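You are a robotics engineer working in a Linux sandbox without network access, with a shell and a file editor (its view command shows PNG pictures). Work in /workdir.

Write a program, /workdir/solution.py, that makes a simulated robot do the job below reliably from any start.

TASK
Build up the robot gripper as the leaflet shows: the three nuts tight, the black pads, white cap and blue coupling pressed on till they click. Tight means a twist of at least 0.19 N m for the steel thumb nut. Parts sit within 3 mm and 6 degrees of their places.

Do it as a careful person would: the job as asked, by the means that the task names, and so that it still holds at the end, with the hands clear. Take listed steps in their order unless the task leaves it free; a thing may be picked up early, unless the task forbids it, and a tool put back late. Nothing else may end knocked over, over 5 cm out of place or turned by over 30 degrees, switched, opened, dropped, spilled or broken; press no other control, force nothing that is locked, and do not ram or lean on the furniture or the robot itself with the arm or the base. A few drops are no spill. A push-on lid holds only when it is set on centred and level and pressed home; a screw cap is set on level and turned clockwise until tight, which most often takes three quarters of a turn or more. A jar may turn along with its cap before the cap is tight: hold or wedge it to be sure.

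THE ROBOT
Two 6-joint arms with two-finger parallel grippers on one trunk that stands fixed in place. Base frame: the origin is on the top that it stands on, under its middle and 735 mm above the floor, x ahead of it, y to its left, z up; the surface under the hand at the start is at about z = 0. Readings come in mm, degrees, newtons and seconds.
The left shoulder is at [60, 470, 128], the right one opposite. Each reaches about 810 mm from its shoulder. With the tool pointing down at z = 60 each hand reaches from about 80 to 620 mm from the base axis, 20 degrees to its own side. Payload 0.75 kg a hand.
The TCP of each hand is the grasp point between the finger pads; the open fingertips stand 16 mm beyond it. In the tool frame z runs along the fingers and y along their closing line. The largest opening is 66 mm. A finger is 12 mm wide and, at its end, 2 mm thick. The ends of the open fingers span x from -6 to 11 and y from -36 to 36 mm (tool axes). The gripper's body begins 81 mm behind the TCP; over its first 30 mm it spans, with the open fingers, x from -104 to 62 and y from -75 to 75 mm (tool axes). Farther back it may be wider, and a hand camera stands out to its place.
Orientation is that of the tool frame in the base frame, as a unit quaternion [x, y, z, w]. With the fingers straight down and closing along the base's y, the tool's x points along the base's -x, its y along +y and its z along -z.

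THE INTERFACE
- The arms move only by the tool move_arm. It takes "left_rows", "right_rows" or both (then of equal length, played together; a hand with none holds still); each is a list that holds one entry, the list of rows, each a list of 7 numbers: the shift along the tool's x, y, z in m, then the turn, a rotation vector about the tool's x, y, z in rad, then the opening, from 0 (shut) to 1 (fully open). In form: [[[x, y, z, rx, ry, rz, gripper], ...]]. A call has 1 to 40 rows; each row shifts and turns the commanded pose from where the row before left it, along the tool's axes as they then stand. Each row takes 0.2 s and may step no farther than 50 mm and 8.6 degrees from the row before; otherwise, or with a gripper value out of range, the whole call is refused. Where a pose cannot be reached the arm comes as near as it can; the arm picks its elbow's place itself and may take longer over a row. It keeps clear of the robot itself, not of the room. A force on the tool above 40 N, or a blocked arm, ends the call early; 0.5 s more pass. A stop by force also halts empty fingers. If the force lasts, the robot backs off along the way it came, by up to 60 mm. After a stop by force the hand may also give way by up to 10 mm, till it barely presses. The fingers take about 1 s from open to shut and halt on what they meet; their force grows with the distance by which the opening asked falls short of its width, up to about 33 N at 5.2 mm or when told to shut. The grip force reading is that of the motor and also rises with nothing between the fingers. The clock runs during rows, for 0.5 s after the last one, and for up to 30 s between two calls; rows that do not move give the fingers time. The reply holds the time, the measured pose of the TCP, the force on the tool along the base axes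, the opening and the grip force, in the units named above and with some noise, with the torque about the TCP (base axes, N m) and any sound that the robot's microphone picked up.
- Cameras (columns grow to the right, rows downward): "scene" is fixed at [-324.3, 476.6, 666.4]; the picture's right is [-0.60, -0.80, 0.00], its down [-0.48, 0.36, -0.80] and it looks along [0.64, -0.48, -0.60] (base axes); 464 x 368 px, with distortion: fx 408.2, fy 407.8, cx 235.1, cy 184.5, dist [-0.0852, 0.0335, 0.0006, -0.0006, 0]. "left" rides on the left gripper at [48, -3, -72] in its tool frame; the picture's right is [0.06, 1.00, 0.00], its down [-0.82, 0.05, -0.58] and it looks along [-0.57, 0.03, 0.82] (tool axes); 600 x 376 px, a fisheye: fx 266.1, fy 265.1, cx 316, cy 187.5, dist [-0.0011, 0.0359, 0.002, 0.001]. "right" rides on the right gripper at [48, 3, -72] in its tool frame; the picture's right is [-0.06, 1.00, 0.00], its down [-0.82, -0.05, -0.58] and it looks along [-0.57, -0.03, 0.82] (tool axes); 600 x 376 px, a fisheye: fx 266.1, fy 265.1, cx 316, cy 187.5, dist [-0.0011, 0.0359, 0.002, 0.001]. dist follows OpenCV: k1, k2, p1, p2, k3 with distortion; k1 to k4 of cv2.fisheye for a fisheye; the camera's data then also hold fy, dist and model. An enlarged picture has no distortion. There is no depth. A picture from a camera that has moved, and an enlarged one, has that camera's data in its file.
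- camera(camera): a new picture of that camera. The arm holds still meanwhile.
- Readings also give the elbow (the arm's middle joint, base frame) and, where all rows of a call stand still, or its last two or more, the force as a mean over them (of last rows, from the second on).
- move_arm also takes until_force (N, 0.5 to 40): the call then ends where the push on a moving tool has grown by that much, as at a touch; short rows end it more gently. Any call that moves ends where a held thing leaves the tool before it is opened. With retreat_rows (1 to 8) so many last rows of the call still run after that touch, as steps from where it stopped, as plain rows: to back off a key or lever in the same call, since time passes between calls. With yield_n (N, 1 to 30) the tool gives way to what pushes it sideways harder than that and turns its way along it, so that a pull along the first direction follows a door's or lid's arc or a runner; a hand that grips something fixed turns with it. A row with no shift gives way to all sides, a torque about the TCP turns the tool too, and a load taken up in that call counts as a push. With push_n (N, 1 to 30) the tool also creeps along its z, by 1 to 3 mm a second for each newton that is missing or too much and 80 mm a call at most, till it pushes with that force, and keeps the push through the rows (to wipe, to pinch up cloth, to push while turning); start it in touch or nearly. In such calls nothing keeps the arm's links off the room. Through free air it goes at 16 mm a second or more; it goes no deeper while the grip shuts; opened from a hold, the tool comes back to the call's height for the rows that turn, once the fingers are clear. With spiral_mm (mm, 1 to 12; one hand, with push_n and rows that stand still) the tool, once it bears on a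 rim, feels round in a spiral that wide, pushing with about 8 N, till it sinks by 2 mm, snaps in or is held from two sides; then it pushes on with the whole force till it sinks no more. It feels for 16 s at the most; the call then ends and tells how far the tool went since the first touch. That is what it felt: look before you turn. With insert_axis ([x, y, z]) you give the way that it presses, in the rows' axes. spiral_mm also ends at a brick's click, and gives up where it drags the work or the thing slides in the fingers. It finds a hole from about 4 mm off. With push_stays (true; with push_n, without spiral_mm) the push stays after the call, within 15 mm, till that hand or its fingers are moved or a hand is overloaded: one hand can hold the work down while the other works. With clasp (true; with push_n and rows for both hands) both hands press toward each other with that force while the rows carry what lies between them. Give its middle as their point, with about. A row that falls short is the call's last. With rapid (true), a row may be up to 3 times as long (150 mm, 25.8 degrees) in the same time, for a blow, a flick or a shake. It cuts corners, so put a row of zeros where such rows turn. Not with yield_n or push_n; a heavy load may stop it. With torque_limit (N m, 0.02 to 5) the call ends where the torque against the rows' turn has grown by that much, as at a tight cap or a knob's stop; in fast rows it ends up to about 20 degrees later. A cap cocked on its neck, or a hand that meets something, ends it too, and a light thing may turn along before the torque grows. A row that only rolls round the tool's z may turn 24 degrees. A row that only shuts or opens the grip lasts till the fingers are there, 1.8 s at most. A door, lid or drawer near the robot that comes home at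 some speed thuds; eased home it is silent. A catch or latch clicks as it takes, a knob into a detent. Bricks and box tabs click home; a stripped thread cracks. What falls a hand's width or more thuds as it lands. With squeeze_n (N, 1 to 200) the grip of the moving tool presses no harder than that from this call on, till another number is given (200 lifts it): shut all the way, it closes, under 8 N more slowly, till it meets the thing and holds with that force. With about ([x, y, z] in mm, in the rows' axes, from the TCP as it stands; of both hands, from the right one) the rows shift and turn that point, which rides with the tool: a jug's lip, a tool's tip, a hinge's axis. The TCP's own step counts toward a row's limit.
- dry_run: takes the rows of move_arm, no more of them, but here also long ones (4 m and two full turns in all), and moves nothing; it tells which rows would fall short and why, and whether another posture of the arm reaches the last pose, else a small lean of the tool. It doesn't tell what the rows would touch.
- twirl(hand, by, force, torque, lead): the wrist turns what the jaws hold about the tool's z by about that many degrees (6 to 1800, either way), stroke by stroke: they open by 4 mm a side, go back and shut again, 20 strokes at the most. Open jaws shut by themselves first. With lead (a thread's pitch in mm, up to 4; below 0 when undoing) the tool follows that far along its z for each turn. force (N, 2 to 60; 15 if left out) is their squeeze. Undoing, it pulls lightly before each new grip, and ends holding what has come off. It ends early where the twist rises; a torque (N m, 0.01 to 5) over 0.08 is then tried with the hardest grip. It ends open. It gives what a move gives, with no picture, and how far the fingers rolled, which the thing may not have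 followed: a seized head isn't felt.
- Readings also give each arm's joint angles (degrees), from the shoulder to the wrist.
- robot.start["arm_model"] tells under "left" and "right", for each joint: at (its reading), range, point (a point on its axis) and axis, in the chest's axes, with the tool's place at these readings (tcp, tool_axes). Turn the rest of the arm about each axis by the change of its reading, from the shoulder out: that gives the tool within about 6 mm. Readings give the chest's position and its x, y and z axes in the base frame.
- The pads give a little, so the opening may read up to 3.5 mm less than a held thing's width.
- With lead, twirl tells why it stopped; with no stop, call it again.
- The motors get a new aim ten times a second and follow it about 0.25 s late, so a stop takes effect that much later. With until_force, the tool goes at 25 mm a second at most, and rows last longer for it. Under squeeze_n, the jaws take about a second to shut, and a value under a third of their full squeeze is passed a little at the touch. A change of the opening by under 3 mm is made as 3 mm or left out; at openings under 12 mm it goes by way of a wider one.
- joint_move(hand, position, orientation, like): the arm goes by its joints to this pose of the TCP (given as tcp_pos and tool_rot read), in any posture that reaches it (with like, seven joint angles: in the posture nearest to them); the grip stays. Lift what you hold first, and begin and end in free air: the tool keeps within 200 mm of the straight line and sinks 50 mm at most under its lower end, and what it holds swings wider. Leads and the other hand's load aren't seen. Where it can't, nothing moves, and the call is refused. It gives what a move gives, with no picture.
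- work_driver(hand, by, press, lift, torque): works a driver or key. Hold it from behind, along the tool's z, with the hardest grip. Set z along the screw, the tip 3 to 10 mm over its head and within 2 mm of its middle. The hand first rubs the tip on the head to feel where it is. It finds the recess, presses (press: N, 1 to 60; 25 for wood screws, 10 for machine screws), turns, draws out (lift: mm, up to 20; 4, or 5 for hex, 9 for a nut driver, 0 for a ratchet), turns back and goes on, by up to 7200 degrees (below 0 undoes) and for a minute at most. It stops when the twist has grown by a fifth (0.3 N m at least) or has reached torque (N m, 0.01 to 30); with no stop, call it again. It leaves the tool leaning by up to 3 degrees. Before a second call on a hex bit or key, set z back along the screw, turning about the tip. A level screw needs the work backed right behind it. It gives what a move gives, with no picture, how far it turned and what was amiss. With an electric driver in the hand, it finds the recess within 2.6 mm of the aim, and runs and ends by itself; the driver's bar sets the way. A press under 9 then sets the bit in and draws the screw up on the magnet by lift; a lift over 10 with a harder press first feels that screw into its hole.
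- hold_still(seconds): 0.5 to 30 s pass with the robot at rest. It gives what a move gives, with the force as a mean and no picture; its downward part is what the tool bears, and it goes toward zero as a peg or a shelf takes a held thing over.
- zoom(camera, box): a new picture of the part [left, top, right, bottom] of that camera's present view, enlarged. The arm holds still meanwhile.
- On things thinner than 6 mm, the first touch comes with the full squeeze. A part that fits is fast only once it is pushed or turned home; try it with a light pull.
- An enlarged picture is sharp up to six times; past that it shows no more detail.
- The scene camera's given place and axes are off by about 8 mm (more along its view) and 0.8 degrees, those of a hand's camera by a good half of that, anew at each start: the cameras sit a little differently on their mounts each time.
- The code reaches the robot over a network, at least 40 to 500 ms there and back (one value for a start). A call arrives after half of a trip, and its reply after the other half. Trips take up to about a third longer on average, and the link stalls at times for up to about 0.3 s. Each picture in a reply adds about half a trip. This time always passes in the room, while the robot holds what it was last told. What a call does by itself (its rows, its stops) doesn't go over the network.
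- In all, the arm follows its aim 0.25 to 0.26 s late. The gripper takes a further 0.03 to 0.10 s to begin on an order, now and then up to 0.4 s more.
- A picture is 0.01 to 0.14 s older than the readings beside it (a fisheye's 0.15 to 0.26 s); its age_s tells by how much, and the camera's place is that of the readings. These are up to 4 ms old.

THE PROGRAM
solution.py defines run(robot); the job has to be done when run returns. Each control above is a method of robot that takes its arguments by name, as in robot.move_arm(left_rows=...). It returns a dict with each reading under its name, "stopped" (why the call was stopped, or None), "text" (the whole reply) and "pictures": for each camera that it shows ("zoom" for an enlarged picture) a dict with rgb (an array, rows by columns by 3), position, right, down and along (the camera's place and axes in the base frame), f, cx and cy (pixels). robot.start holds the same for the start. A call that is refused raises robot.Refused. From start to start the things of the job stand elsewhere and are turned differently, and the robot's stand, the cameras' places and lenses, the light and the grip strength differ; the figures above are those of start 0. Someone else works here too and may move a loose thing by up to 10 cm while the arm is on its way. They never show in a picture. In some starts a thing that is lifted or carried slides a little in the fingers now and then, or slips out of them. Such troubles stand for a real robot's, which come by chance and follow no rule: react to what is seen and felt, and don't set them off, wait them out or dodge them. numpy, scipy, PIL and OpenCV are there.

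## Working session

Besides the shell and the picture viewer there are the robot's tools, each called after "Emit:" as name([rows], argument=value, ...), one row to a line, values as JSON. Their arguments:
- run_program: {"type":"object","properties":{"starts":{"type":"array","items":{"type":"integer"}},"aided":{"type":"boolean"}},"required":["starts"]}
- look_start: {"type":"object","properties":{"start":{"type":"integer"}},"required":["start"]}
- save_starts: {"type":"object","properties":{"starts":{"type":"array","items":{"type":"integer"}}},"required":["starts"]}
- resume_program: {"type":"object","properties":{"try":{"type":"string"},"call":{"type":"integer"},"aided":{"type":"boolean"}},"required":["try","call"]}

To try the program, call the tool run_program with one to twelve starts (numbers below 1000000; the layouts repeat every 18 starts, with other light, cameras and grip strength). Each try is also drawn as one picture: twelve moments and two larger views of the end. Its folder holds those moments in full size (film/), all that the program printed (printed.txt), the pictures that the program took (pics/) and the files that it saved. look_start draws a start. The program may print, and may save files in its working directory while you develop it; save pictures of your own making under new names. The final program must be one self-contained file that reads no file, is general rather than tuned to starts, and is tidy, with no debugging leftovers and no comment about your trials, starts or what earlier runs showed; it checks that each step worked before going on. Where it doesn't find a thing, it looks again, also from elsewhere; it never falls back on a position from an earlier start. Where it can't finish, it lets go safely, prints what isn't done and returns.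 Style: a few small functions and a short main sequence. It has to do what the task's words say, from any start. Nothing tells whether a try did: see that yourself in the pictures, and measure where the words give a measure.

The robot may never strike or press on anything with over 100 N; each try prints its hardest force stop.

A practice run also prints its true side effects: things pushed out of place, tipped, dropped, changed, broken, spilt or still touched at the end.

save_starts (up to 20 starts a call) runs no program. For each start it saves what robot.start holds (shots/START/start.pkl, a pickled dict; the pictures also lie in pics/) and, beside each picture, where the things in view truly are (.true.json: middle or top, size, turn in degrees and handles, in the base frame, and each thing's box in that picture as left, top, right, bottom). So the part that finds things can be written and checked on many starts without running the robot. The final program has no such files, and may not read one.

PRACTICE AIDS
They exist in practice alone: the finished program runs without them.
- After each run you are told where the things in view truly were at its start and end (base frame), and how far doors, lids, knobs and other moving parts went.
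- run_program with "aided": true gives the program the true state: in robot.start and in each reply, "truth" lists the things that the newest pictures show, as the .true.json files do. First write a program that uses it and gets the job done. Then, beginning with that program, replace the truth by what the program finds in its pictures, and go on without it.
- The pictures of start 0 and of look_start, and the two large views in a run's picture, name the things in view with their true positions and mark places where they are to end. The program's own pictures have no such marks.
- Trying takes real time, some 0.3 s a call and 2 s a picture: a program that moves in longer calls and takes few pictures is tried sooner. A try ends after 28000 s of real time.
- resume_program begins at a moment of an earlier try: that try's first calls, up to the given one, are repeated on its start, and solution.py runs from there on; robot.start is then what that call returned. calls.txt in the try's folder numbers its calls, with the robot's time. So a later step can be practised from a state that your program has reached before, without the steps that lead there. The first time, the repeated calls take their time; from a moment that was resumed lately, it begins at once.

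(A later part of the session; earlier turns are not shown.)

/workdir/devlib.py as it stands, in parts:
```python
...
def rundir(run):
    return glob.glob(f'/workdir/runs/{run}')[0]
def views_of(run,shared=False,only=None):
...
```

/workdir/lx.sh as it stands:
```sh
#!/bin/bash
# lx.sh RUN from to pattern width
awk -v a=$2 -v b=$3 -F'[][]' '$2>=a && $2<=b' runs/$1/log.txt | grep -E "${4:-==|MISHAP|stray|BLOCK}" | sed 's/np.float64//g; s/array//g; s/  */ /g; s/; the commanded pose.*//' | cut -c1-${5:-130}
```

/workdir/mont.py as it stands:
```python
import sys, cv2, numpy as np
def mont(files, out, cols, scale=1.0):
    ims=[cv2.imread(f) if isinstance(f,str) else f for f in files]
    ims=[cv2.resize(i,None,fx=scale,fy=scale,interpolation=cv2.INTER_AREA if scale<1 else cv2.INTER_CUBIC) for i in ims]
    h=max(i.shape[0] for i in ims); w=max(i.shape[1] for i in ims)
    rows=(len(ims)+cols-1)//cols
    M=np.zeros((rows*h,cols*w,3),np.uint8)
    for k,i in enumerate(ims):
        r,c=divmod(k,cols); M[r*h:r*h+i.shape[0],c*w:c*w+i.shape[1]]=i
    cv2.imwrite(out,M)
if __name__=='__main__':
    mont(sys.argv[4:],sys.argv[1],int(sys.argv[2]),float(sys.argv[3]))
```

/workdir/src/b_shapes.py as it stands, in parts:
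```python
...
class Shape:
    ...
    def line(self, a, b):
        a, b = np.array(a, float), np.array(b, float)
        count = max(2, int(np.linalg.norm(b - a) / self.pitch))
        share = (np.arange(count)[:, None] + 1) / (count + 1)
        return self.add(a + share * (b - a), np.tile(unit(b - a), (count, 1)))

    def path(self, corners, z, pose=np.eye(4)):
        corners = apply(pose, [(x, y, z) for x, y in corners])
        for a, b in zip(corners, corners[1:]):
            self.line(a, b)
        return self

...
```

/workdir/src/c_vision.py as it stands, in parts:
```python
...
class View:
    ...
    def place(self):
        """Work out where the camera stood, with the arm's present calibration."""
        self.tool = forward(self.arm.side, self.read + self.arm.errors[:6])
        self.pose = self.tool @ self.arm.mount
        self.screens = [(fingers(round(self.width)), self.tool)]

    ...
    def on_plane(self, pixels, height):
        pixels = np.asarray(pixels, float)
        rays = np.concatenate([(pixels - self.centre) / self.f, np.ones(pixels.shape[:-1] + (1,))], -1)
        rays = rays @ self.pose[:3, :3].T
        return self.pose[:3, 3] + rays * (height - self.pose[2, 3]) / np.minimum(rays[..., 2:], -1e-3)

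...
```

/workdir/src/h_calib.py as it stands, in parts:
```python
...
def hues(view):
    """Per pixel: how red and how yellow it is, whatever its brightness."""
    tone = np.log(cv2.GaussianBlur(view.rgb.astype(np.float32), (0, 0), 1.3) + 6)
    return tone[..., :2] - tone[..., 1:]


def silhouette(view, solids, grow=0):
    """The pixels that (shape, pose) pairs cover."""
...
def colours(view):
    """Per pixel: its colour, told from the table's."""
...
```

```bash
cd /workdir; ./lx.sh 035_start65 72 1800 "==|MISHAP|BLOCK|STOP|stray" 120 | cut -c1-110 | head -120
```

```text
[96] == base jaw base jaw 1 left 40 [271.06 132.87 24.7 ]
[122] == base jaw base jaw 3 left 60 [110.96 214.82 23.63]
[151] == brass dowel brass dowel 2 left 22 [ 70.57 -64.7 10.61]
[184] == brass dowel brass dowel 1 left 70 [266.57 70.25 10.3 ]
[215] == brass dowel None left 232 [164.06 46.51 4.89]
[232] == brass dowel brass dowel 3 right 161 [150. 220. 5.]
[270] BLOCKED [0. 0.]
[282] BLOCKED [0.4 0. ]
[310] BLOCKED [0.8 0. ]
[320] BLOCKED [1.04 0.6 ]
[336] == red finger red finger 2 left 1 [429.5 194.91 6.6 ]
[368] == red finger red finger 1 left 20 [190.88 314.48 7.49]
[396] == red finger red finger 3 left 27 [328.49 178.76 5.8 ]
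[432] == thumb nut thumb nut 1 right 1 [ 185.46 -109.52 7.77]
[438] MISHAP the part does not show under the fingers
[442] == thumb nut thumb nut 1 right 1 [ 197.15 -172.25 7.59]
[518] STOP move_arm stopped in row 19 (right hand): the torque grew by the amount asked
[538] == thumb nut thumb nut 2 right 1 [ 453.64 -405.51 7.16]
[624] STOP move_arm stopped in row 21 (right hand): the torque grew by the amount asked
[654] STOP move_arm stopped in row 3 (right hand): the torque grew by the amount asked
[670] == thumb nut thumb nut 3 right 2 [344.8 -94.31 7.54]
[753] STOP move_arm stopped in row 20 (right hand): the torque grew by the amount asked
[777] == spring spring right 7 [ 461.07 -205.01 12.46]
[809] == yellow star yellow star right 15 [134.94 28. 2.83]
[838] == blue coupling blue coupling right 80 [ 353.27 -234.63 7.96]
[873] BLOCKED [0. 0.]
[885] BLOCKED [0.35 0.2 ]
[904] BLOCKED [0.69 0.4 ]
[917] BLOCKED [ 0.6 -1.04]
[928] BLOCKED [ 0.6 -1.04]
[929] MISHAP the part does not go into its seat
[938] == blue coupling blue coupling right 6 [ 130. -260. 12.5]
[940] == blue coupling None right 284 [ 130.2 -259.76 12.1 ]
[951] STOP move_arm stopped in row 1 (right hand): the force on the tool passed its limit at 40 N (the reading
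[951] MISHAP stopped in row 1 (right hand): the force on the tool passed its limit at 40 N (the readings are f
[956] == blue coupling None right 286 [ 130.55 -259.76 12.04]
[974] == blue coupling blue coupling right 82 [ 390. -320. 8.]
[1007] BLOCKED [0. 0.]
[1016] BLOCKED [ 0.2 -0.35]
[1034] BLOCKED [-0.69 -0.4 ]
[1054] BLOCKED [-0. -1.2]
[1067] BLOCKED [-0. -1.2]
[1068] MISHAP the part does not go into its seat
[1077] == blue coupling blue coupling right 2 [ 390.45 -320.17 11.96]
[1079] == blue coupling None right 286 [ 391.23 -319.33 11.93]
[1093] MISHAP the part sits badly in the fingers
[1102] == blue coupling blue coupling right 2 [ 311.11 -356.94 11.33]
[1128] BLOCKED [0. 0.]
[1148] BLOCKED [-0.35 -0.2 ]
[1162] BLOCKED [-0.4 -0.69]
[1172] BLOCKED [-0.6 -1.04]
[1186] BLOCKED [-0. -1.2]
[1187] MISHAP the part does not go into its seat
[1197] == blue coupling blue coupling left 2 [110. -80. 12.5]
[1200] == blue coupling None right 298 [107.07 -80.6 12.18]
[1203] == blue coupling blue coupling left 2 [110. -79.41 10.83]
[1245] == white cap white cap right 1 [ 98.13 -173.81 5.79]
[1280] == black pad black pad 1 right 81 [ 215.73 -364.16 7.32]
[1319] BLOCKED [0. 0.]
[1339] BLOCKED [-0. -0.4]
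[1377] BLOCKED [-0. -0.8]
[1403] BLOCKED [-1.04 -0.6 ]
[1441] BLOCKED [-0.6 -1.04]
[1442] MISHAP the part does not go into its seat
[1451] == black pad black pad 1 right 40 [ 398.25 -169.12 11.75]
[1457] MISHAP something holds the hand back
[1461] == black pad black pad 1 left 84 [414.11 -7.18 7.1 ]
[1491] == black pad None right 145 [ 403.06 -164.1 6.64]
[1510] == black pad black pad 3 right 75 [ 90. -200. 8.15]
[1533] BLOCKED [0. 0.]
[1543] BLOCKED [0.4 0. ]
[1560] BLOCKED [0.8 0. ]
[1569] BLOCKED [1.2 0. ]
[1578] BLOCKED [1.2 0. ]
[1579] MISHAP the part does not go into its seat
[1589] == black pad black pad 2 right 51 [ 402.2 -167.85 14.48]
[1591] == black pad None right 144 [ 408.03 -162.25 7.03]
[1611] == black pad black pad 2 right 73 [ 90. -200. 8.15]
[1629] MISHAP something holds the hand back
[1639] == black pad black pad 3 right 78 [ 89.68 -198.29 7.42]
[1664] BLOCKED [0. 0.]
[1695] == black pad None right 268 [ 262.33 -122.29 7.09]
```

```bash
cd /workdir; ./lx.sh 035_start63 72 1800 "==|MISHAP|BLOCK|STOP|stray|twist" 130 | head -70; echo; ./lx.sh 035_start57 72 1800 "==|MISHAP|BLOCK|STOP|stray" 130 | head -70
```

```text
[94] == base jaw base jaw 1 left 54 [429.27 240.36 23.97]
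[126] == base jaw base jaw 3 left 57 [321.56 288.4 22.61]
[158] == brass dowel brass dowel 3 right 22 [ 384.68 -299.53 10.79]
[187] == brass dowel brass dowel 2 right 25 [ 284.69 -424.29 10.54]
[214] == brass dowel brass dowel 1 right 28 [401.9 -18.84 10.89]
[247] == red finger red finger 2 left 1 [433.95 83.14 6.48]
[253] MISHAP the part does not show under the fingers
[257] == red finger red finger 2 left 1 [400.23 148.55 6.96]
[269] STOP move_arm stopped in row 9 (left hand): the held thing left the tool
[269] MISHAP stopped in row 9 (left hand): the held thing left the tool
[274] == red finger red finger 2 left 1 [308.02 113.86 7.47]
[303] == red finger red finger 1 right 3 [149.43 -55.64 6.74]
[335] == red finger red finger 3 right 8 [ 206. -122.38 7.66]
[368] == thumb nut thumb nut 1 right 0 [ 447.99 -294.57 7.67]
[445] STOP move_arm stopped in row 21 (right hand): the torque grew by the amount asked
[449] MISHAP the nut does not show on its stud
[459] MISHAP the part does not show in its seat
[467] stray thumb nut [((0.75), ([365., -25., 87.]), ([-0.22, -0.04, 0.97])), ((0.53), ([366., -25., 90.]), ([ 0.03, -0.19, -0.98]
[467] == thumb nut thumb nut 1 right 6 [ 160.87 -264.73 7.39]
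[492] BLOCKED [0. 0.]
[509] BLOCKED [-0.2 -0.35]
[524] BLOCKED [-0.8 0. ]
[535] BLOCKED [-1.04 -0.6 ]
[548] BLOCKED [1.2 0. ]
[549] MISHAP the part does not go into its seat
[559] == thumb nut thumb nut 2 right 0 [ 430. -100. 7.5]
[645] STOP move_arm stopped in row 23 (right hand): the torque grew by the amount asked
[663] twist [0. 0. 0.11 0.17 0.18 0.14 0.19 0.21 0.26 0.24 0.3 0.28 0.36] 2.0 24.4
[667] == thumb nut None right 88 [365.24 -24.72 86.66]
[683] STOP move_arm stopped in row 7 (right hand): the force on the tool passed its limit at 40 N (the readings are from after the
[683] MISHAP stopped in row 7 (right hand): the force on the tool passed its limit at 40 N (the readings are from after the stop)
[689] STOP move_arm stopped in row 7 (right hand): the force on the tool passed its limit at 40 N (the readings are from after the
[689] MISHAP stopped in row 7 (right hand): the force on the tool passed its limit at 40 N (the readings are from after the stop)
[694] STOP move_arm stopped in row 7 (right hand): the force on the tool passed its limit at 43 N (the readings are from after the
[694] MISHAP stopped in row 7 (right hand): the force on the tool passed its limit at 43 N (the readings are from after the stop)
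[699] STOP move_arm stopped in row 5 (right hand): the force on the tool passed its limit at 46 N (the readings are from after the
[699] MISHAP stopped in row 5 (right hand): the force on the tool passed its limit at 46 N (the readings are from after the stop)
[702] STOP joint_move stopped (right hand): the force on the tool passed its limit at 43 N (the readings are from after the stop)
[706] MISHAP something holds the hand back
[712] MISHAP something holds the hand back
[718] MISHAP something holds the hand back
[724] MISHAP something holds the hand back
[730] MISHAP something holds the hand back
[736] MISHAP something holds the hand back
[742] MISHAP something holds the hand back
[748] MISHAP something holds the hand back
[754] MISHAP something holds the hand back
[760] MISHAP something holds the hand back
[766] MISHAP something holds the hand back
[772] MISHAP something holds the hand back
[778] MISHAP something holds the hand back
[784] MISHAP something holds the hand back
[790] MISHAP something holds the hand back
[796] MISHAP something holds the hand back
[802] MISHAP something holds the hand back
[808] MISHAP something holds the hand back
[814] MISHAP something holds the hand back

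[90] BLOCKED [0. 0.]
[103] == base jaw base jaw 1 left 50 [ 89.49 161.14 24.17]
[129] == base jaw base jaw 3 left 55 [443.45 111.11 23.49]
[158] == brass dowel brass dowel 3 right 23 [ 243.75 -130.54 10.76]
[183] == brass dowel brass dowel 2 right 23 [ 345.07 -342.22 10.34]
[208] == brass dowel brass dowel 1 right 23 [ 458.93 -151.33 10.3 ]
[210] MISHAP the part is not where it was
[214] == brass dowel brass dowel 1 left 40 [292.88 474.82 10.47]
[220] MISHAP the part does not show under the fingers
[224] == brass dowel brass dowel 1 left 37 [294.06 513.51 10.45]
[229] MISHAP the part does not show under the fingers
[233] == brass dowel brass dowel 1 left 74 [291.21 462.63 10.32]
[238] MISHAP the part does not show under the fingers
[242] == brass dowel brass dowel 1 left 46 [291.13 474.69 10.44]
[247] MISHAP the part does not show under the fingers
[251] == brass dowel brass dowel 1 left 38 [290.57 511.07 10.49]
[256] MISHAP the part does not show under the fingers
[260] == brass dowel brass dowel 1 left 61 [294.54 470.13 10.4 ]
[265] MISHAP the part does not show under the fingers
[269] == brass dowel brass dowel 1 left 162 [291.31 511.83 4.96]
[274] STOP move_arm stopped in row 8 (left hand): the force on the tool passed its limit at 41 N (the readings are from after the 
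[274] MISHAP stopped in row 8 (left hand): the force on the tool passed its limit at 41 N (the readings are from after the stop)
[279] == brass dowel brass dowel 1 left 98 [291.81 462.87 10.58]
[284] STOP move_arm stopped in row 8 (left hand): the force on the tool passed its limit at 46 N (the readings are from after the 
[284] MISHAP stopped in row 8 (left hand): the force on the tool passed its limit at 46 N (the readings are from after the stop)
[289] == brass dowel None left 294 [292.2 470.34 4.8 ]
[293] STOP move_arm stopped in row 7 (left hand): the force on the tool passed its limit at 43 N (the readings are from after the 
[293] MISHAP stopped in row 7 (left hand): the force on the tool passed its limit at 43 N (the readings are from after the stop)
[298] == brass dowel None left 305 [292.2 470.34 4.8 ]
[301] STOP move_arm stopped in row 16 (left hand): the force on the tool passed its limit at 48 N (the readings are from after the
[301] MISHAP stopped in row 16 (left hand): the force on the tool passed its limit at 48 N (the readings are from after the stop)
[306] == brass dowel None left 305 [292.2 470.34 4.8 ]
[310] STOP move_arm stopped in row 7 (left hand): the force on the tool passed its limit at 50 N (the readings are from after the 
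[310] MISHAP stopped in row 7 (left hand): the force on the tool passed its limit at 50 N (the readings are from after the stop)
[315] == brass dowel None left 318 [292.2 470.34 4.8 ]
[319] STOP move_arm stopped in row 7 (left hand): the force on the tool passed its limit at 43 N (the readings are from after the 
[319] MISHAP stopped in row 7 (left hand): the force on the tool passed its limit at 43 N (the readings are from after the stop)
[324] == brass dowel None left 334 [292.2 470.34 4.8 ]
[329] STOP move_arm stopped in row 1 (left hand): the force on the tool passed its limit at 40 N (the readings are from after the 
[329] MISHAP stopped in row 1 (left hand): the force on the tool passed its limit at 40 N (the readings are from after the stop)
[334] == brass dowel None left 358 [292.2 470.34 4.8 ]
[336] == brass dowel brass dowel 1 left 46 [289.89 480.08 10.7 ]
[341] MISHAP the part does not show under the fingers
[345] == brass dowel brass dowel 1 left 38 [290.77 517.24 10.5 ]
[350] MISHAP the part does not show under the fingers
[354] == brass dowel brass dowel 1 left 37 [359.89 514.29 10.48]
[359] MISHAP the part does not show under the fingers
[366] == brass dowel brass dowel 1 right 23 [ 458.75 -151.69 10.05]
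[393] == red finger red finger 2 left 1 [204.56 141.24 7.37]
[423] == red finger red finger 1 right 3 [ 90.77 -122.69 7.79]
[452] == red finger red finger 3 left 21 [356.75 171.18 7.59]
[482] == thumb nut thumb nut 1 right 0 [169.4 22.31 8.22]
[569] STOP move_arm stopped in row 19 (right hand): the torque grew by the amount asked
[593] == thumb nut thumb nut 3 right 0 [ 336.82 -225.54 7.99]
[599] MISHAP the part does not show under the fingers
[603] == thumb nut thumb nut 3 right 0 [ 445.09 -210.55 8.28]
[683] STOP move_arm stopped in row 22 (right hand): the torque grew by the amount asked
[707] == thumb nut thumb nut 2 right 2 [ 345.61 -276.5 8. ]
[790] STOP move_arm stopped in row 20 (right hand): the torque grew by the amount asked
[819] STOP move_arm stopped in row 2 (right hand): the torque grew by the amount asked
[832] == spring spring right 7 [ 292.15 -361.73 11.77]
[870] == yellow star yellow star right 15 [ 402.04 -105.66 2.61]
[898] == blue coupling None right 148 [ 150.14 -242.3 7.79]
[914] == blue coupling blue coupling right 72 [ 90. -240. 8.]
[948] == white cap white cap right 11 [ 321.73 -114.08 7.58]
[982] == black pad black pad 1 right 78 [ 449.48 -363. 7.65]
[1015] == black pad black pad 2 right 86 [ 177.6 -356.05 7.68]
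[1048] == black pad None right 182 [ 478.24 -310.26 6.26]
[1066] == black pad black pad 3 right 75 [ 90. -240. 8.15]
```

```bash
cd /workdir; cat src/i_find.py; ./lx.sh 035_start57 205 225 "." 170
```

```text
# ---------------------------------------------------------------- finding the parts

LEAFLET = 420.0  # its width
SURE = 0.68  # a likeness that needs no second opinion
DOUBT = 0.08  # what a part has to match better by, to be taken to lie in an unusual way
NEAR = 230.0  # a view from nearer than this overrules the earlier ones


def patches(mask):
    count, labels = cv2.connectedComponents(mask.astype(np.uint8))
    return [labels == k for k in range(1, count)]


def morph(mask, how, *size):
    return cv2.morphologyEx(np.uint8(mask), how, np.ones((size[0], size[-1]))) > 0


def mark_boards(scene, views):
    """Note the cork boards, and whatever stands on one that is not the kit's own."""
    seen = colours_at(views, 15)
    share = np.isin(seen, (CORK, GOLD, RED, BLUE)).sum(0) / np.maximum((seen != HIDDEN).sum(0), 1)
    for patch in patches(morph(share > 0.3, cv2.MORPH_OPEN, 3)):
        if (patch & (seen == CORK).any(0)).sum() * CELL ** 2 > 3000:
            middle, size, angle = cv2.minAreaRect(GRID[patch].astype(np.float32))
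            pose = shift(*middle) @ rz(angle + 90 * (size[0] > size[1]))
            view = min(views, key=lambda view: np.linalg.norm(view.project([*middle, 15]) - view.centre))
            found, score, _ = max((fit([view], cork_shape(), pose @ rz(half), [7, 7, 1, 0.3, 0.3, 4]) for half in (0, 180)),
                                  key=lambda t: t[1])
            laden = np.isin(seen, (GOLD, RED, BLUE)).any(0)[morph(patch, cv2.MORPH_ERODE, 7)].mean() > 0.1
            say('cork', middle, size, score, np.isin(seen, (GOLD, RED, BLUE)).any(0)[morph(patch, cv2.MORPH_ERODE, 7)].mean())  # DEV
            rough = Shape().block(*np.outer(np.sort(size) / 2 + 8, [-1, 1]), (0, 50 if laden else 17))
            scene.things.append(Thing(rough, pose) if laden or score < 0.55 else Thing(cork_shape(), found))


def mark_leaflets(scene, views):
    """Note the leaflets, which lean back from a line on the table."""
    seen = colours_at(views, 0)
    solid = (seen == GREY).any(0) & ((seen == WOOD).sum(0) <= (seen == GREY).sum(0) / 4)
    solid[GRID[..., 0] < scene.body.pose[0, 3] + 130] = 0
    solid = morph(morph(solid, cv2.MORPH_CLOSE, 2), cv2.MORPH_OPEN, 9)
    for patch in patches(morph(solid, cv2.MORPH_DILATE, 9, 25)):
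        columns = (patch & solid).any(0)
        xs, ys = GRID[(patch & solid).argmax(0), 0, 0][columns], GRID[0, columns, 1]
        front = xs < np.percentile(xs, 30) + 25
        if front.sum() > 12:
            ys, (slope, x) = ys[front], np.polyfit(ys[front], xs[front], 1)
            more = np.clip(LEAFLET - np.ptp(ys), 0, 50) + 4
            corners = [(x + slope * y + back, y, z) for y in (ys.min() - more, ys.max() + more)
                       for back, z in ((-6, 0), (125, 280), (220, 280), (220, 0))]
            scene.things.append(Thing(Shape().hull(corners), np.eye(4)))


def likeness(view, kind, pose, patch):
    """How well a part at that pose accounts for the edges, the colour and the shade of a patch."""
    inside = silhouette(view, [(kind.shape, pose)]) & ~view.hidden
    own = inside & (colours(view) == kind.colour)
    if own.sum() < max(20, kind.fill * inside.sum()) or kind.colour == GREY and (colours(view)[inside] == GOLD).mean() > 0.3:
        return 0.0
    table = morph(inside, cv2.MORPH_DILATE, 15) & ~inside & ~view.hidden
    shade = np.median(view.rgb[own]) / np.median(view.rgb[table]) if table.any() else kind.shade[0]
    covered = morph(inside, cv2.MORPH_DILATE, 7)[patch].mean()
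    view.last = round(own.sum() / inside.sum(), 2), round(float(shade), 2), round(float(covered), 2)  # DEV
    return match([view], kind.shape, pose) * (0.4 + 0.6 * covered) * (1 if kind.shade[0] <= shade <= kind.shade[1] else 0.6)


def level_frame(kind, pose):
    """A level frame in the part's middle."""
    return shift(*(pose @ kind.middle)[:3, 3])


def guesses(view, patch, kind, rest):
    """The likeliest few poses of a part that lies that way where a patch is, by its edges alone."""
    depth = cv2.distanceTransform(np.uint8(morph(patch, cv2.MORPH_CLOSE, 15)), cv2.DIST_L2, 3)
    seeds = np.array([np.argwhere(patch).mean(0), np.argwhere(depth > 0.9 * depth.max())[0]])[:, ::-1]
    spots = view.on_plane(seeds, min(apply(rest, kind.points)[:, 2].max(), 20) * 0.7)[:, :2]
    steps = np.array([(x, y, 0) for x in range(-8, 9, 2) for y in range(-8, 9, 2)], float)
    blur = 3 if view.pose[2, 3] > NEAR else 6
    tries = []
    for spot in spots[:1 + (np.linalg.norm(spots[0] - spots[1]) > 8)]:
        for yaw in range(0, kind.period if abs(rest[2, 2]) > 0.9 else 360, 15):
            pose = shift(*spot) @ rz(yaw) @ rest
            outline = Outline(view, kind.shape, pose)
            if len(outline.points) > 20:
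                score = outline.support(np.c_[steps @ pose[:3, :3], 0 * steps], blur).mean(1)
                tries.append((score.max(), shift(*steps[score.argmax()]) @ pose))
    return sorted(tries, key=lambda t: -t[0])[:3]


def settle(view, patch, kind, pose, sigma):
    """The likeness, kind and pose of a part on the table, fitted from a guess."""
    pose = fit([view], kind.shape, pose, [sigma, sigma, 1.5, 0.4, 0.4, 5], level_frame(kind, pose))[0]
    return likeness(view, kind, pose, patch), kind, pose


def unusual(kind, pose):
    """Whether a part lies otherwise than it is laid out."""
    return np.abs((pose @ kind.alike)[:, 2, 2] - kind.rests[0][2, 2]).min() > 0.2


def identify(view, patch, kinds, hints, whole):
    """How surely a patch shows a part, its kind and its pose: as a known thing, else in the usual ways to lie, else in any."""
    def merit(found):
        return found[0] and found[0] - DOUBT * unusual(*found[1:])

    shown = np.bincount(colours(view)[patch], minlength=8) / patch.sum()
    colour = next((c for c in (RED, BLUE, GOLD) if shown[c] > 0.25), GREY)
    patch = patch & (colours(view) == colour)
    found = [(0.0, None, None)] + [settle(view, patch, t.kind, t.pose, 4) for t in hints if t.kind.colour == colour]
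    for rests in (slice(1), slice(1, None)):
        if whole and patch.sum() > 20 and not any(t[0] >= SURE and not unusual(*t[1:]) for t in found):
            rough = [(likeness(view, kind, pose, patch) ** 0.3 * score, kind, pose) for kind in kinds if kind.colour == colour
                     for rest in kind.rests[rests] for score, pose in guesses(view, patch, kind, rest)]
            found += [settle(view, patch, kind, pose, 1.5) for score, kind, pose in sorted(rough, key=lambda g: -g[0])[:4] if score]
    best = max(found, key=merit)
    if best[1] in (JAW, FINGER, COUPLING, PAD):
        frame = level_frame(*best[1:])
        best = max(best, settle(view, patch, best[1], frame @ rz(180) @ inv(frame) @ best[2], 3), key=merit)
    return best


def in_sight(view, thing):
    """The share of a thing's edges that nothing hides in a view."""
    screens, view.screens = view.screens, []
    whole = Outline(view, thing.shape, thing.pose, framed=False).seen.sum()
    view.screens = screens
    return Outline(view, thing.shape, thing.pose).seen.sum() / max(whole, 1)


def lump(outline):
    """Something unknown that stands on these points of the table."""
    middle = np.r_[outline.mean(0)[:2], 0]
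    rim = cv2.convexHull((outline - middle)[:, :2].astype(np.float32))[:, 0]
    return Thing(Shape().hull([(*(0.8 * p), z) for p in rim for z in (0, 20)]), shift(*middle), loose=True)


def open_seats(scene, kind):
    return [seat for seat in SEATS if seat.kind is kind and seat.name not in scene.built]


def sighted(scene, view):
    """The loose things that a view shows."""
    coloured = ~np.isin(colours(view), (WOOD, CORK, HIDDEN)) & ~view.hidden
    known = [(t, silhouette(view, [(t.shape, t.pose)], 4)) for t in scene.things if t.kind]
    found, kinds = [], [kind for kind in KINDS if open_seats(scene, kind)]
    for _ in range(3):
        taken = silhouette(view, [(t.shape, t.pose) for t in found], round(2.5 * view.f / view.pose[2, 3]))
        for patch in patches(morph(coloured & ~taken, cv2.MORPH_CLOSE, 5)):
            outline = view.on_plane(np.argwhere(patch)[:, ::-1], 10)
            area = patch.sum() * (np.linalg.norm(outline[0] - view.pose[:3, 3]) / view.f) ** 2
            if not 35 < area < 5000 or outline[:, 0].mean() < 0:
                continue
            whole = patch[2:-2, 2:-2].sum() == patch.sum()
            score, kind, pose = identify(view, patch, kinds, [t for t, covered in known if covered[patch].mean() > 0.2], whole)
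            near = view.pose[2, 3] < NEAR
            doubt = DOUBT if score and unusual(kind, pose) and not near else 0
            thing = Thing(kind.shape, pose, kind, True) if score > 0.5 + doubt else None
            if kind: say('   patch', view.n, outline.mean(0)[:2].round(), round(area), kind and kind.name, round(score, 2), thing and round(in_sight(view, thing), 2), kind and likeness(view, kind, pose, patch) and view.last)  # DEV
            if thing and in_sight(view, thing) > 0.5 and not any(clash(thing, other) for other in found):
                thing.score = (score - doubt) * min(1.0, 0.1 + in_sight(view, thing)) + 0.12 * (distance(view.pose, pose) < NEAR)
                found.append(thing)
            elif area > 120 and whole and not morph(patch, cv2.MORPH_DILATE, 5)[view.hidden | taken].any():
                found.append(lump(outline))
            else:
                coloured &= ~patch
    return found


def clash(a, b):
    """Whether two things would stand in the same place."""
    return distance(a.pose, b.pose) < 60 and any(
        p.shape.gaps(apply(inv(p.pose) @ q.pose, [c.mean(0) for c in q.shape.corners])).min() < 1 for p, q in ((a, b), (b, a)))


def take_in(scene, view):
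    """Bring the list of loose things up to date with a view; gives those that it shows."""
    view.screens = view.screens[:1] + [(t.shape, t.pose) for t in scene.fixtures + scene.things if not t.loose]
    view.hidden = silhouette(view, view.screens, 3)
    found = sighted(scene, view)
    for old in [thing for thing in scene.things if thing.loose]:
        near = distance(view.pose, old.pose) < NEAR
        rivals = [new for new in found if clash(new, old) or new.kind and new.kind is old.kind
                  and distance(new.pose @ new.kind.middle, old.pose @ new.kind.middle) < 9.5]
        covered = silhouette(view, [(old.shape, old.pose)])
        clear = covered[3:-3, 3:-3].sum() == covered.sum() > 0 and view.hidden[covered].mean() < 0.15
        if old.kind and old.kind.colour == GREY and clear and (colours(view)[covered] == GOLD).mean() > 0.5:
            old.kind, old.score = None, 1.0
        if rivals and max(new.score for new in rivals) < old.score - 0.25 * near:
            found = [new for new in found if new not in rivals]
        elif rivals or clear and (near or (colours(view)[covered] == WOOD).mean() > 0.9):
            scene.things.remove(old)
    scene.things += found
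    view.cache.clear()
    return found


def look_over(scene, arm, point, fars, radius):
    """Look down at a spot of the table, from the first of these distances that suits; gives the loose things seen."""
    for far in fars:
        way = vantage(scene, arm, point, far)
        if way:
            scene.go(arm, way[1])
            return take_in(scene, arm.look(point, radius))
    return []


[205] lower -1.5 [-0.25 -0.22 0.04 0.03 -0.2 ] [-1.1, -0.2, 7.0] False
[205] CHECKPOINT 4i t 383.4 477.3 cpu 115 mem 222 03:58:45
[208] body [ 0.11 0.31 1.07 0.23 -0.06 0.02] 0.81
[208] inspect [-0.16 -0.04 -0.33 0.01 -0.25 -0. ] 0.8 0.73 22
[208] record base jaw 2 [ 0.41 0.31 -0. 0.01 -0.01 -1.18] 0.85
[208] record brass dowel 2 [-0.05 0.12 -0. 0. -0. -0.24] 0.8
[208] CHECKPOINT 5 t 383.4 480.4 cpu 116 mem 222 03:58:50
[208] == brass dowel brass dowel 1 right 23 [ 458.93 -151.33 10.3 ]
[210] patch 210 [ 446. -212.] 944 thumb nut 0.78 1.0 ((0.77), 1.27, 1.0)
[210] patch 210 [ 459. -152.] 113 brass dowel 0.49 None ((0.99), 0.94, 1.0)
[210] patch 210 [ 413. -141.] 151 yellow star 0.91 0.38 ((0.94), 1.4, 1.0)
[210] patch 210 [423. -90.] 299 yellow star 0.91 0.38 ((0.94), 1.4, 0.99)
[210] MISHAP the part is not where it was
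[214] patch 214 [ 479. -308.] 1189 black pad 0.75 1.0 ((0.83), 0.41, 1.0)
[214] patch 214 [ 447. -211.] 637 thumb nut 0.88 1.0 ((0.79), 1.11, 1.0)
[214] patch 214 [ 459. -152.] 114 brass dowel 0.5 None ((0.95), 0.9, 1.0)
[214] patch 214 [ 404. -108.] 1615 yellow star 0.87 1.0 ((0.99), 1.58, 1.0)
[214] patch 214 [ 322. -115.] 272 white cap 0.77 1.0 ((0.88), 1.77, 1.0)
[214] patch 214 [365. 19.] 82 spring 0.5 None ((0.43), 1.03, 1.0)
[214] == brass dowel brass dowel 1 left 40 [292.88 474.82 10.47]
[217] patch 217 [232. 518.] 738 blue coupling 0.77 0.86 ((0.79), 0.55, 1.0)
[217] patch 217 [292. 472.] 379 brass dowel 0.38 None ((1.0), 1.4, 0.44)
[217] patch 217 [292. 520.] 590 brass dowel 0.44 None ((1.0), 0.99, 0.4)
[217] patch 217 [365. 506.] 566 brass dowel 0.34 None ((0.99), 0.45, 0.39)
[217] seen 0.51 [292.88 474.82 10.47] left cost 40 g14 w10 take 3 tilt 0 open 12 put 23 tilt 0 open 12
[219] reach [ 0.12 -0.15 0.17] 0.37
[220] closer 0.36 [ 0.2 4.29 -0.1 0.07 -0.05 0. ] z 0.1 up [ 0. -0. 1.]
[220] MISHAP the part does not show under the fingers
[224] patch 224 [235. 515.] 466 blue coupling 0.8 1.0 ((0.55), 0.52, 1.0)
[224] patch 224 [291. 472.] 352 brass dowel 0.56 None ((0.86), 0.98, 0.84)
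[224] patch 224 [291. 515.] 388 brass dowel 0.53 1.0 ((1.0), 1.0, 0.63)
[224] patch 224 [364. 426.] 700 brass dowel 0.45 None ((0.96), 0.47, 0.42)
[224] patch 224 [364. 507.] 672 brass dowel 0.45 None ((0.95), 0.41, 0.41)
[224] patch 224 [287. 517.] 134 brass dowel 0.46 None ((0.98), 0.96, 0.55)
[224] == brass dowel brass dowel 1 left 37 [294.06 513.51 10.45]
```

```bash
cd /workdir; cat sh.py; python3 sh.py 035_start57 209-220
```

```text
from devlib import *
run=sys.argv[1]; a=sys.argv[2:]
only=set()
for x in a:
    if '-' in x: p,q=map(int,x.split('-')); only|=set(range(p,q+1))
    else: only.add(int(x))
vs=views_of(run,only=only); print([v.n for v in vs])
ims=[cv2.putText(np.ascontiguousarray(np.uint8(255*(v.rgb[:,:,::-1]/255.)**0.75)),str(v.n),(10,40),0,1.3,(0,255,255),2) for v in vs]
mont(ims,'v/a.png',min(4,len(ims)),0.6 if len(ims)>2 else 0.9)
[210, 214, 217, 220]
```

View /workdir/v/a.png

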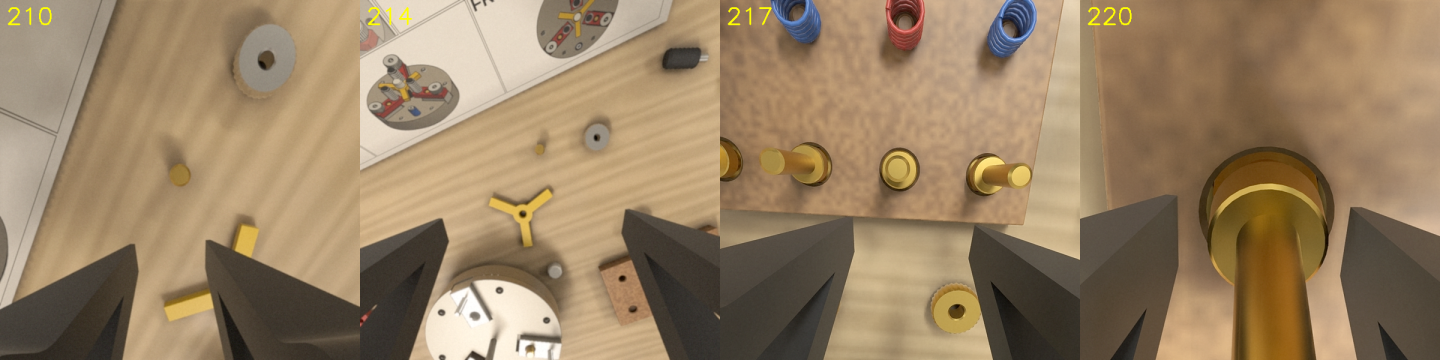

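```bash
cd /workdir; for r in runs/035_start* runs/031_start* runs/030_start*; do echo -n "$r: "; grep -E "\] cork" $r/log.txt | python3 -c "
import sys,re
for l in sys.stdin: print([round(float(x),2) if float(x)<2 and float(x)>0 else round(float(x)) for x in re.findall(r'-?[\d.]+(?:e-?\d+)?',l)[1:]],end=' ')
print()"; done; python3 sh.py 035_start57 1-20
```

```text
runs/035_start54: [256, -232, 136, 96, 0.8, 0.05] [260, 454, 164, 104, 0.76, 0.31] 
runs/035_start55: [252, -238, 148, 88, 0.8, 0.07] [262, 450, 164, 100, 0.71, 0.15] 
runs/035_start56: [250, -236, 144, 92, 0.82, 0.05] [256, 456, 168, 104, 0.76, 0.29] 
runs/035_start57: [256, -236, 144, 88, 0.81, 0.06] [266, 406, 76, 100, 0.72, 0.23] 
runs/035_start58: [250, -236, 144, 92, 0.8, 0.04] [258, 448, 160, 100, 0.79, 0.31] 
runs/035_start59: [252, -236, 144, 88, 0.8, 0.06] [260, 414, 92, 96, 0.66, 0.56] 
runs/035_start60: [256, -236, 144, 88, 0.79, 0.16] [281, 453, 64, 164, 0.78, 0.28] 
runs/035_start61: [254, -234, 148, 100, 0.79, 0.18] 
runs/035_start62: [238, -207, 143, 98, 0.83, 0.06] [262, 450, 164, 100, 0.76, 0.29] 
runs/035_start63: [256, -238, 140, 88, 0.83, 0.04] [270, 450, 164, 100, 0.79, 0.06] 
runs/035_start64: [258, -236, 144, 100, 0.8, 0.06] [282, 450, 164, 76, 0.75, 0.52] 
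runs/035_start65: [252, 452, 160, 104, 0.64, 0.3] [269, -216, 150, 101, 0.75, 0.08] 
runs/031_start37: [252, -240, 144, 88, 0.79, 0.04] [262, 452, 100, 168, 0.77, 0.26] 
runs/031_start38: [250, -236, 144, 92, 0.82, 0.06] [256, 454, 164, 104, 0.71, 0.26] 
runs/031_start39: [256, -236, 144, 88, 0.83, 0.05] [266, 452, 168, 100, 0.82, 0.28] 
runs/031_start42: [254, -236, 144, 92, 0.81, 0.04] [262, 454, 164, 100, 0.75, 0.26] 
runs/031_start46: [256, -236, 144, 96, 0.81, 0.04] [270, 450, 164, 100, 0.77, 0.25] 
runs/031_start47: [252, 456, 168, 104, 0.77, 0.36] [270, -215, 152, 100, 0.77, 0.07] 
runs/031_start48: [264, -234, 148, 96, 0.85, 0.04] [268, 454, 164, 96, 0.79, 0.26] 
runs/031_start49: [256, -234, 140, 96, 0.81, 0.05] [260, 430, 116, 96, 0.74, 0.25] 
runs/031_start50: [256, -236, 144, 96, 0.81, 0.03] [254, 454, 164, 100, 0.7, 0.28] 
runs/031_start51: [260, -182, 140, 96, 0.79, 0.07] 
runs/031_start52: [256, -234, 148, 88, 0.86, 0.04] [264, 450, 156, 104, 0.8, 0.29] 
runs/031_start53: [256, -236, 144, 88, 0.81, 0.08] [266, 428, 112, 100, 0.75, 0.31] 
runs/030_start18: [256, -234, 140, 96, 0.81, 0.04] [260, 452, 160, 104, 0.7, 0.44] 
runs/030_start19: [250, -240, 144, 92, 0.8, 0.05] [262, 450, 164, 100, 0.73, 0.15] 
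runs/030_start20: [250, -232, 144, 92, 0.8, 0.04] [256, 428, 112, 104, 0.68, 0.27] 
runs/030_start21: [256, -236, 144, 88, 0.82, 0.05] [270, 450, 164, 100, 0.78, 0.17] 
runs/030_start23: [252, -236, 144, 88, 0.8, 0.04] [260, 450, 164, 96, 0.77, 0.2] 
runs/030_start26: [239, -207, 145, 97, 0.82, 0.07] [262, 450, 164, 100, 0.85, 0.25] 
runs/030_start28: [258, -236, 144, 92, 0.8, 0.05] [270, 452, 100, 168, 0.79, 0.21] 
runs/030_start30: [264, -234, 148, 96, 0.85, 0.04] [268, 454, 164, 96, 0.78, 0.26] 
runs/030_start32: [258, -234, 148, 100, 0.82, 0.05] [254, 450, 156, 100, 0.73, 0.37] 
runs/030_start33: [260, 496, 152, 104, 0.68, 0.25] [260, -184, 136, 96, 0.76, 0.08] 
runs/030_start34: [260, -234, 148, 96, 0.83, 0.03] [264, 452, 168, 104, 0.8, 0.28] 
runs/030_start35: [258, -236, 144, 92, 0.82, 0.06] [276, 454, 164, 80, 0.69, 0.36] 
[5, 7, 9, 11, 13, 15, 17, 19]
```

View /workdir/v/a.png

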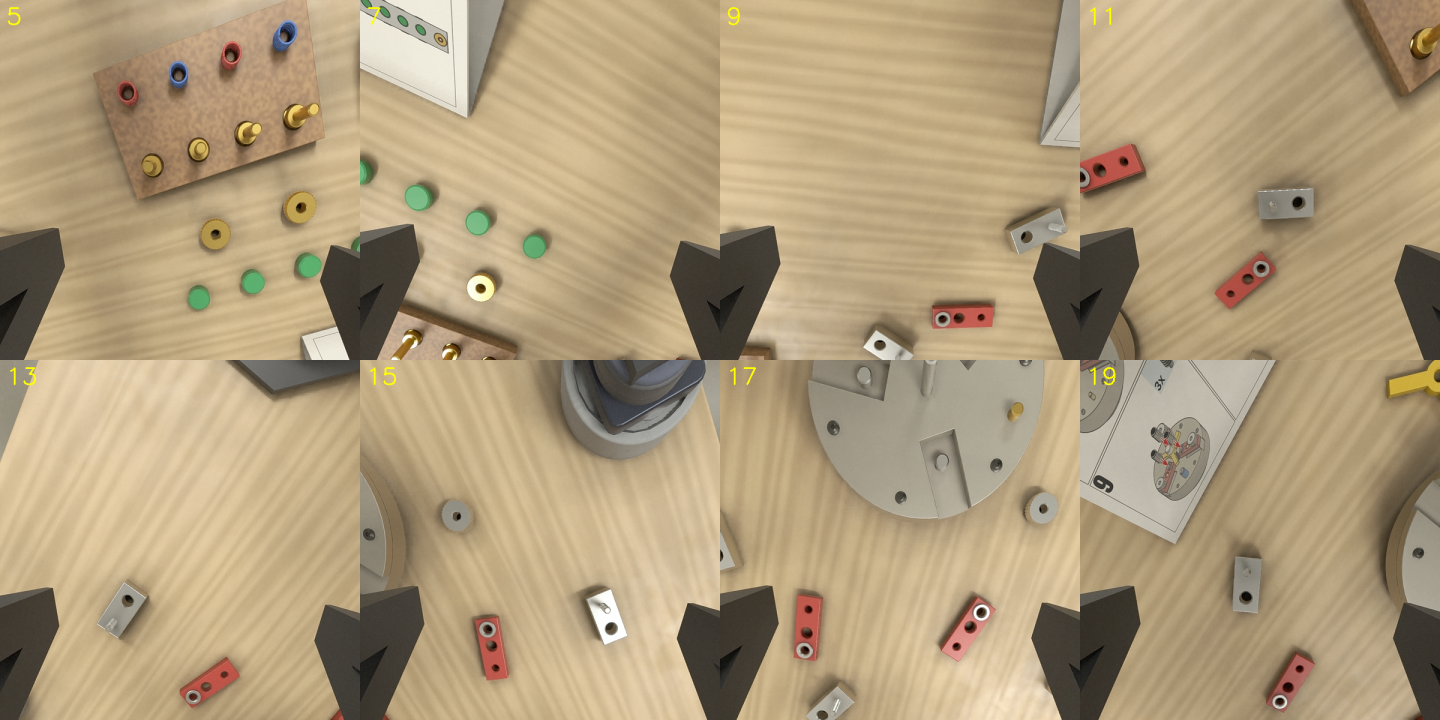

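```bash
cd /workdir; cat > t64.py <<'EOF'
from devlib import *
PAL=np.uint8([[140,180,210],[128,128,128],[0,220,255],[0,0,255],[255,0,0],[40,70,130],[0,255,0],[0,0,0]])
def load(run):
    ck=pickle.load(open(rundir(run)+'/ck_0.pkl','rb'))
    vs=views_of(run,only=set(range(0,37)))
    for v in vs:
        v.arm.errors=ck['arms'][v.arm.side]['errors']; v.arm.wood=ck['arms'][v.arm.side]['wood']; v.place()
    return vs
def mottle(view):
    g=np.log(view.rgb.astype(np.float32).mean(2)+6)
    g=cv2.GaussianBlur(g,(0,0),1.8)
    gx,gy=cv2.Sobel(g,-1,1,0,scale=1/8),cv2.Sobel(g,-1,0,1,scale=1/8)
    n=np.sqrt(gx*gx+gy*gy+0.004**2); gx,gy=gx/n,gy/n
    xx,xy,yy=(cv2.GaussianBlur(a,(0,0),12) for a in (gx*gx,gx*gy,gy*gy))
    return (xx+yy-np.hypot(xx-yy,2*xy))
if __name__=='__main__':
  ims=[]
  for run in sys.argv[1:]:
    v=load(run)[0]
    m=mottle(v)
    h=hues(v)-v.arm.wood
    ims+=[v.rgb[:,:,::-1],PAL[colours(v)],cv2.cvtColor(np.uint8(np.clip(m*600,0,255)),cv2.COLOR_GRAY2BGR),cv2.cvtColor(np.uint8(np.clip(128+h[...,0]*800,0,255)),cv2.COLOR_GRAY2BGR)]
  mont(ims,'v/a.png',4,0.55)
EOF
python3 t64.py 035_start57 035_start61 031_start51 035_start63
```

```text
(no output)
```

View /workdir/v/a.png

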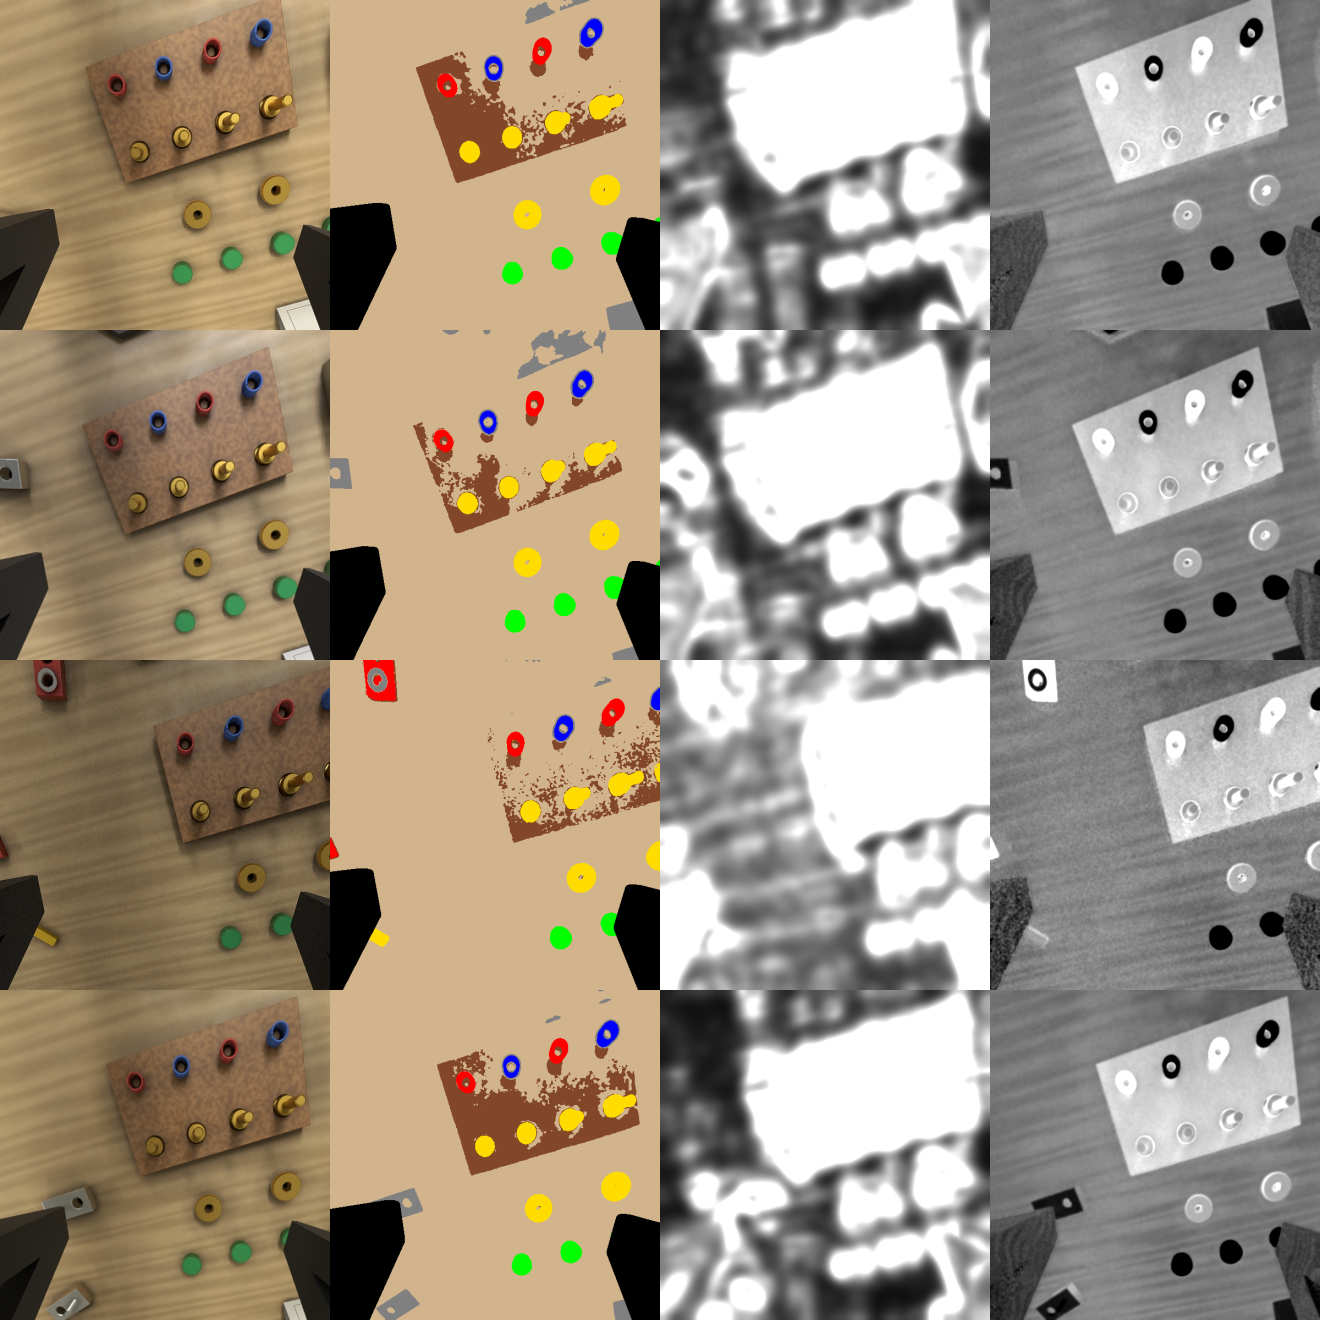

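```bash
cd /workdir; cat > t65.py <<'EOF'
from t64 import *
def offs(view):
    off = hues(view) - view.arm.wood
    hidden = silhouette(view, view.screens[:1], 6)
    plain = (np.abs(off).max(2) < 0.07) & ~hidden
    if plain.mean() > 0.1: off -= np.median(off[plain], axis=0)
    return off,hidden
runs=[os.path.basename(r) for r in sorted(glob.glob('runs/035_*')+glob.glob('runs/031_*'))]
C=[];W=[]
for run in runs:
    txt=open(rundir(run)+'/log.txt').read()
    if 'start51' in run or 'start62' in run or 'start47' in run or 'start65' in run: continue
    for v in load(run):
        off,hid=offs(v); off=off[::6,::6]; hid=hid[::6,::6]
        P=v.on_plane(np.stack(np.meshgrid(np.arange(0,600,6),np.arange(0,600,6)),-1),15)
        inb=((abs(P[...,0]-262)<35)&(abs(P[...,1]-452)<65)|(abs(P[...,0]-256)<35)&(abs(P[...,1]+236)<55))&~hid
        out=~((abs(P[...,0]-262)<85)&(abs(P[...,1]-452)<115)|(abs(P[...,0]-256)<85)&(abs(P[...,1]+236)<105))&~hid&(P[...,0]>0)
        C.append(off[inb]); W.append(off[out])
C=np.vstack(C);W=np.vstack(W)
def H(X):
    h=np.histogram2d(X[:,1],X[:,0],bins=300,range=[[-.3,.3],[-.3,.3]])[0]; h=np.log1p(h); return np.uint8(255*h/h.max())
im=np.dstack([0*H(C),H(W),H(C)])[::-1]; im=cv2.resize(im,None,fx=3,fy=3,interpolation=0)
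for k in range(-3,4):
    cv2.line(im,(450+150*k,0),(450+150*k,900),(120,120,120)); cv2.line(im,(0,450+150*k),(900,450+150*k),(120,120,120))
cv2.imwrite('v/a.png',im)
EOF
python3 t65.py
```

```text
(no output)
```

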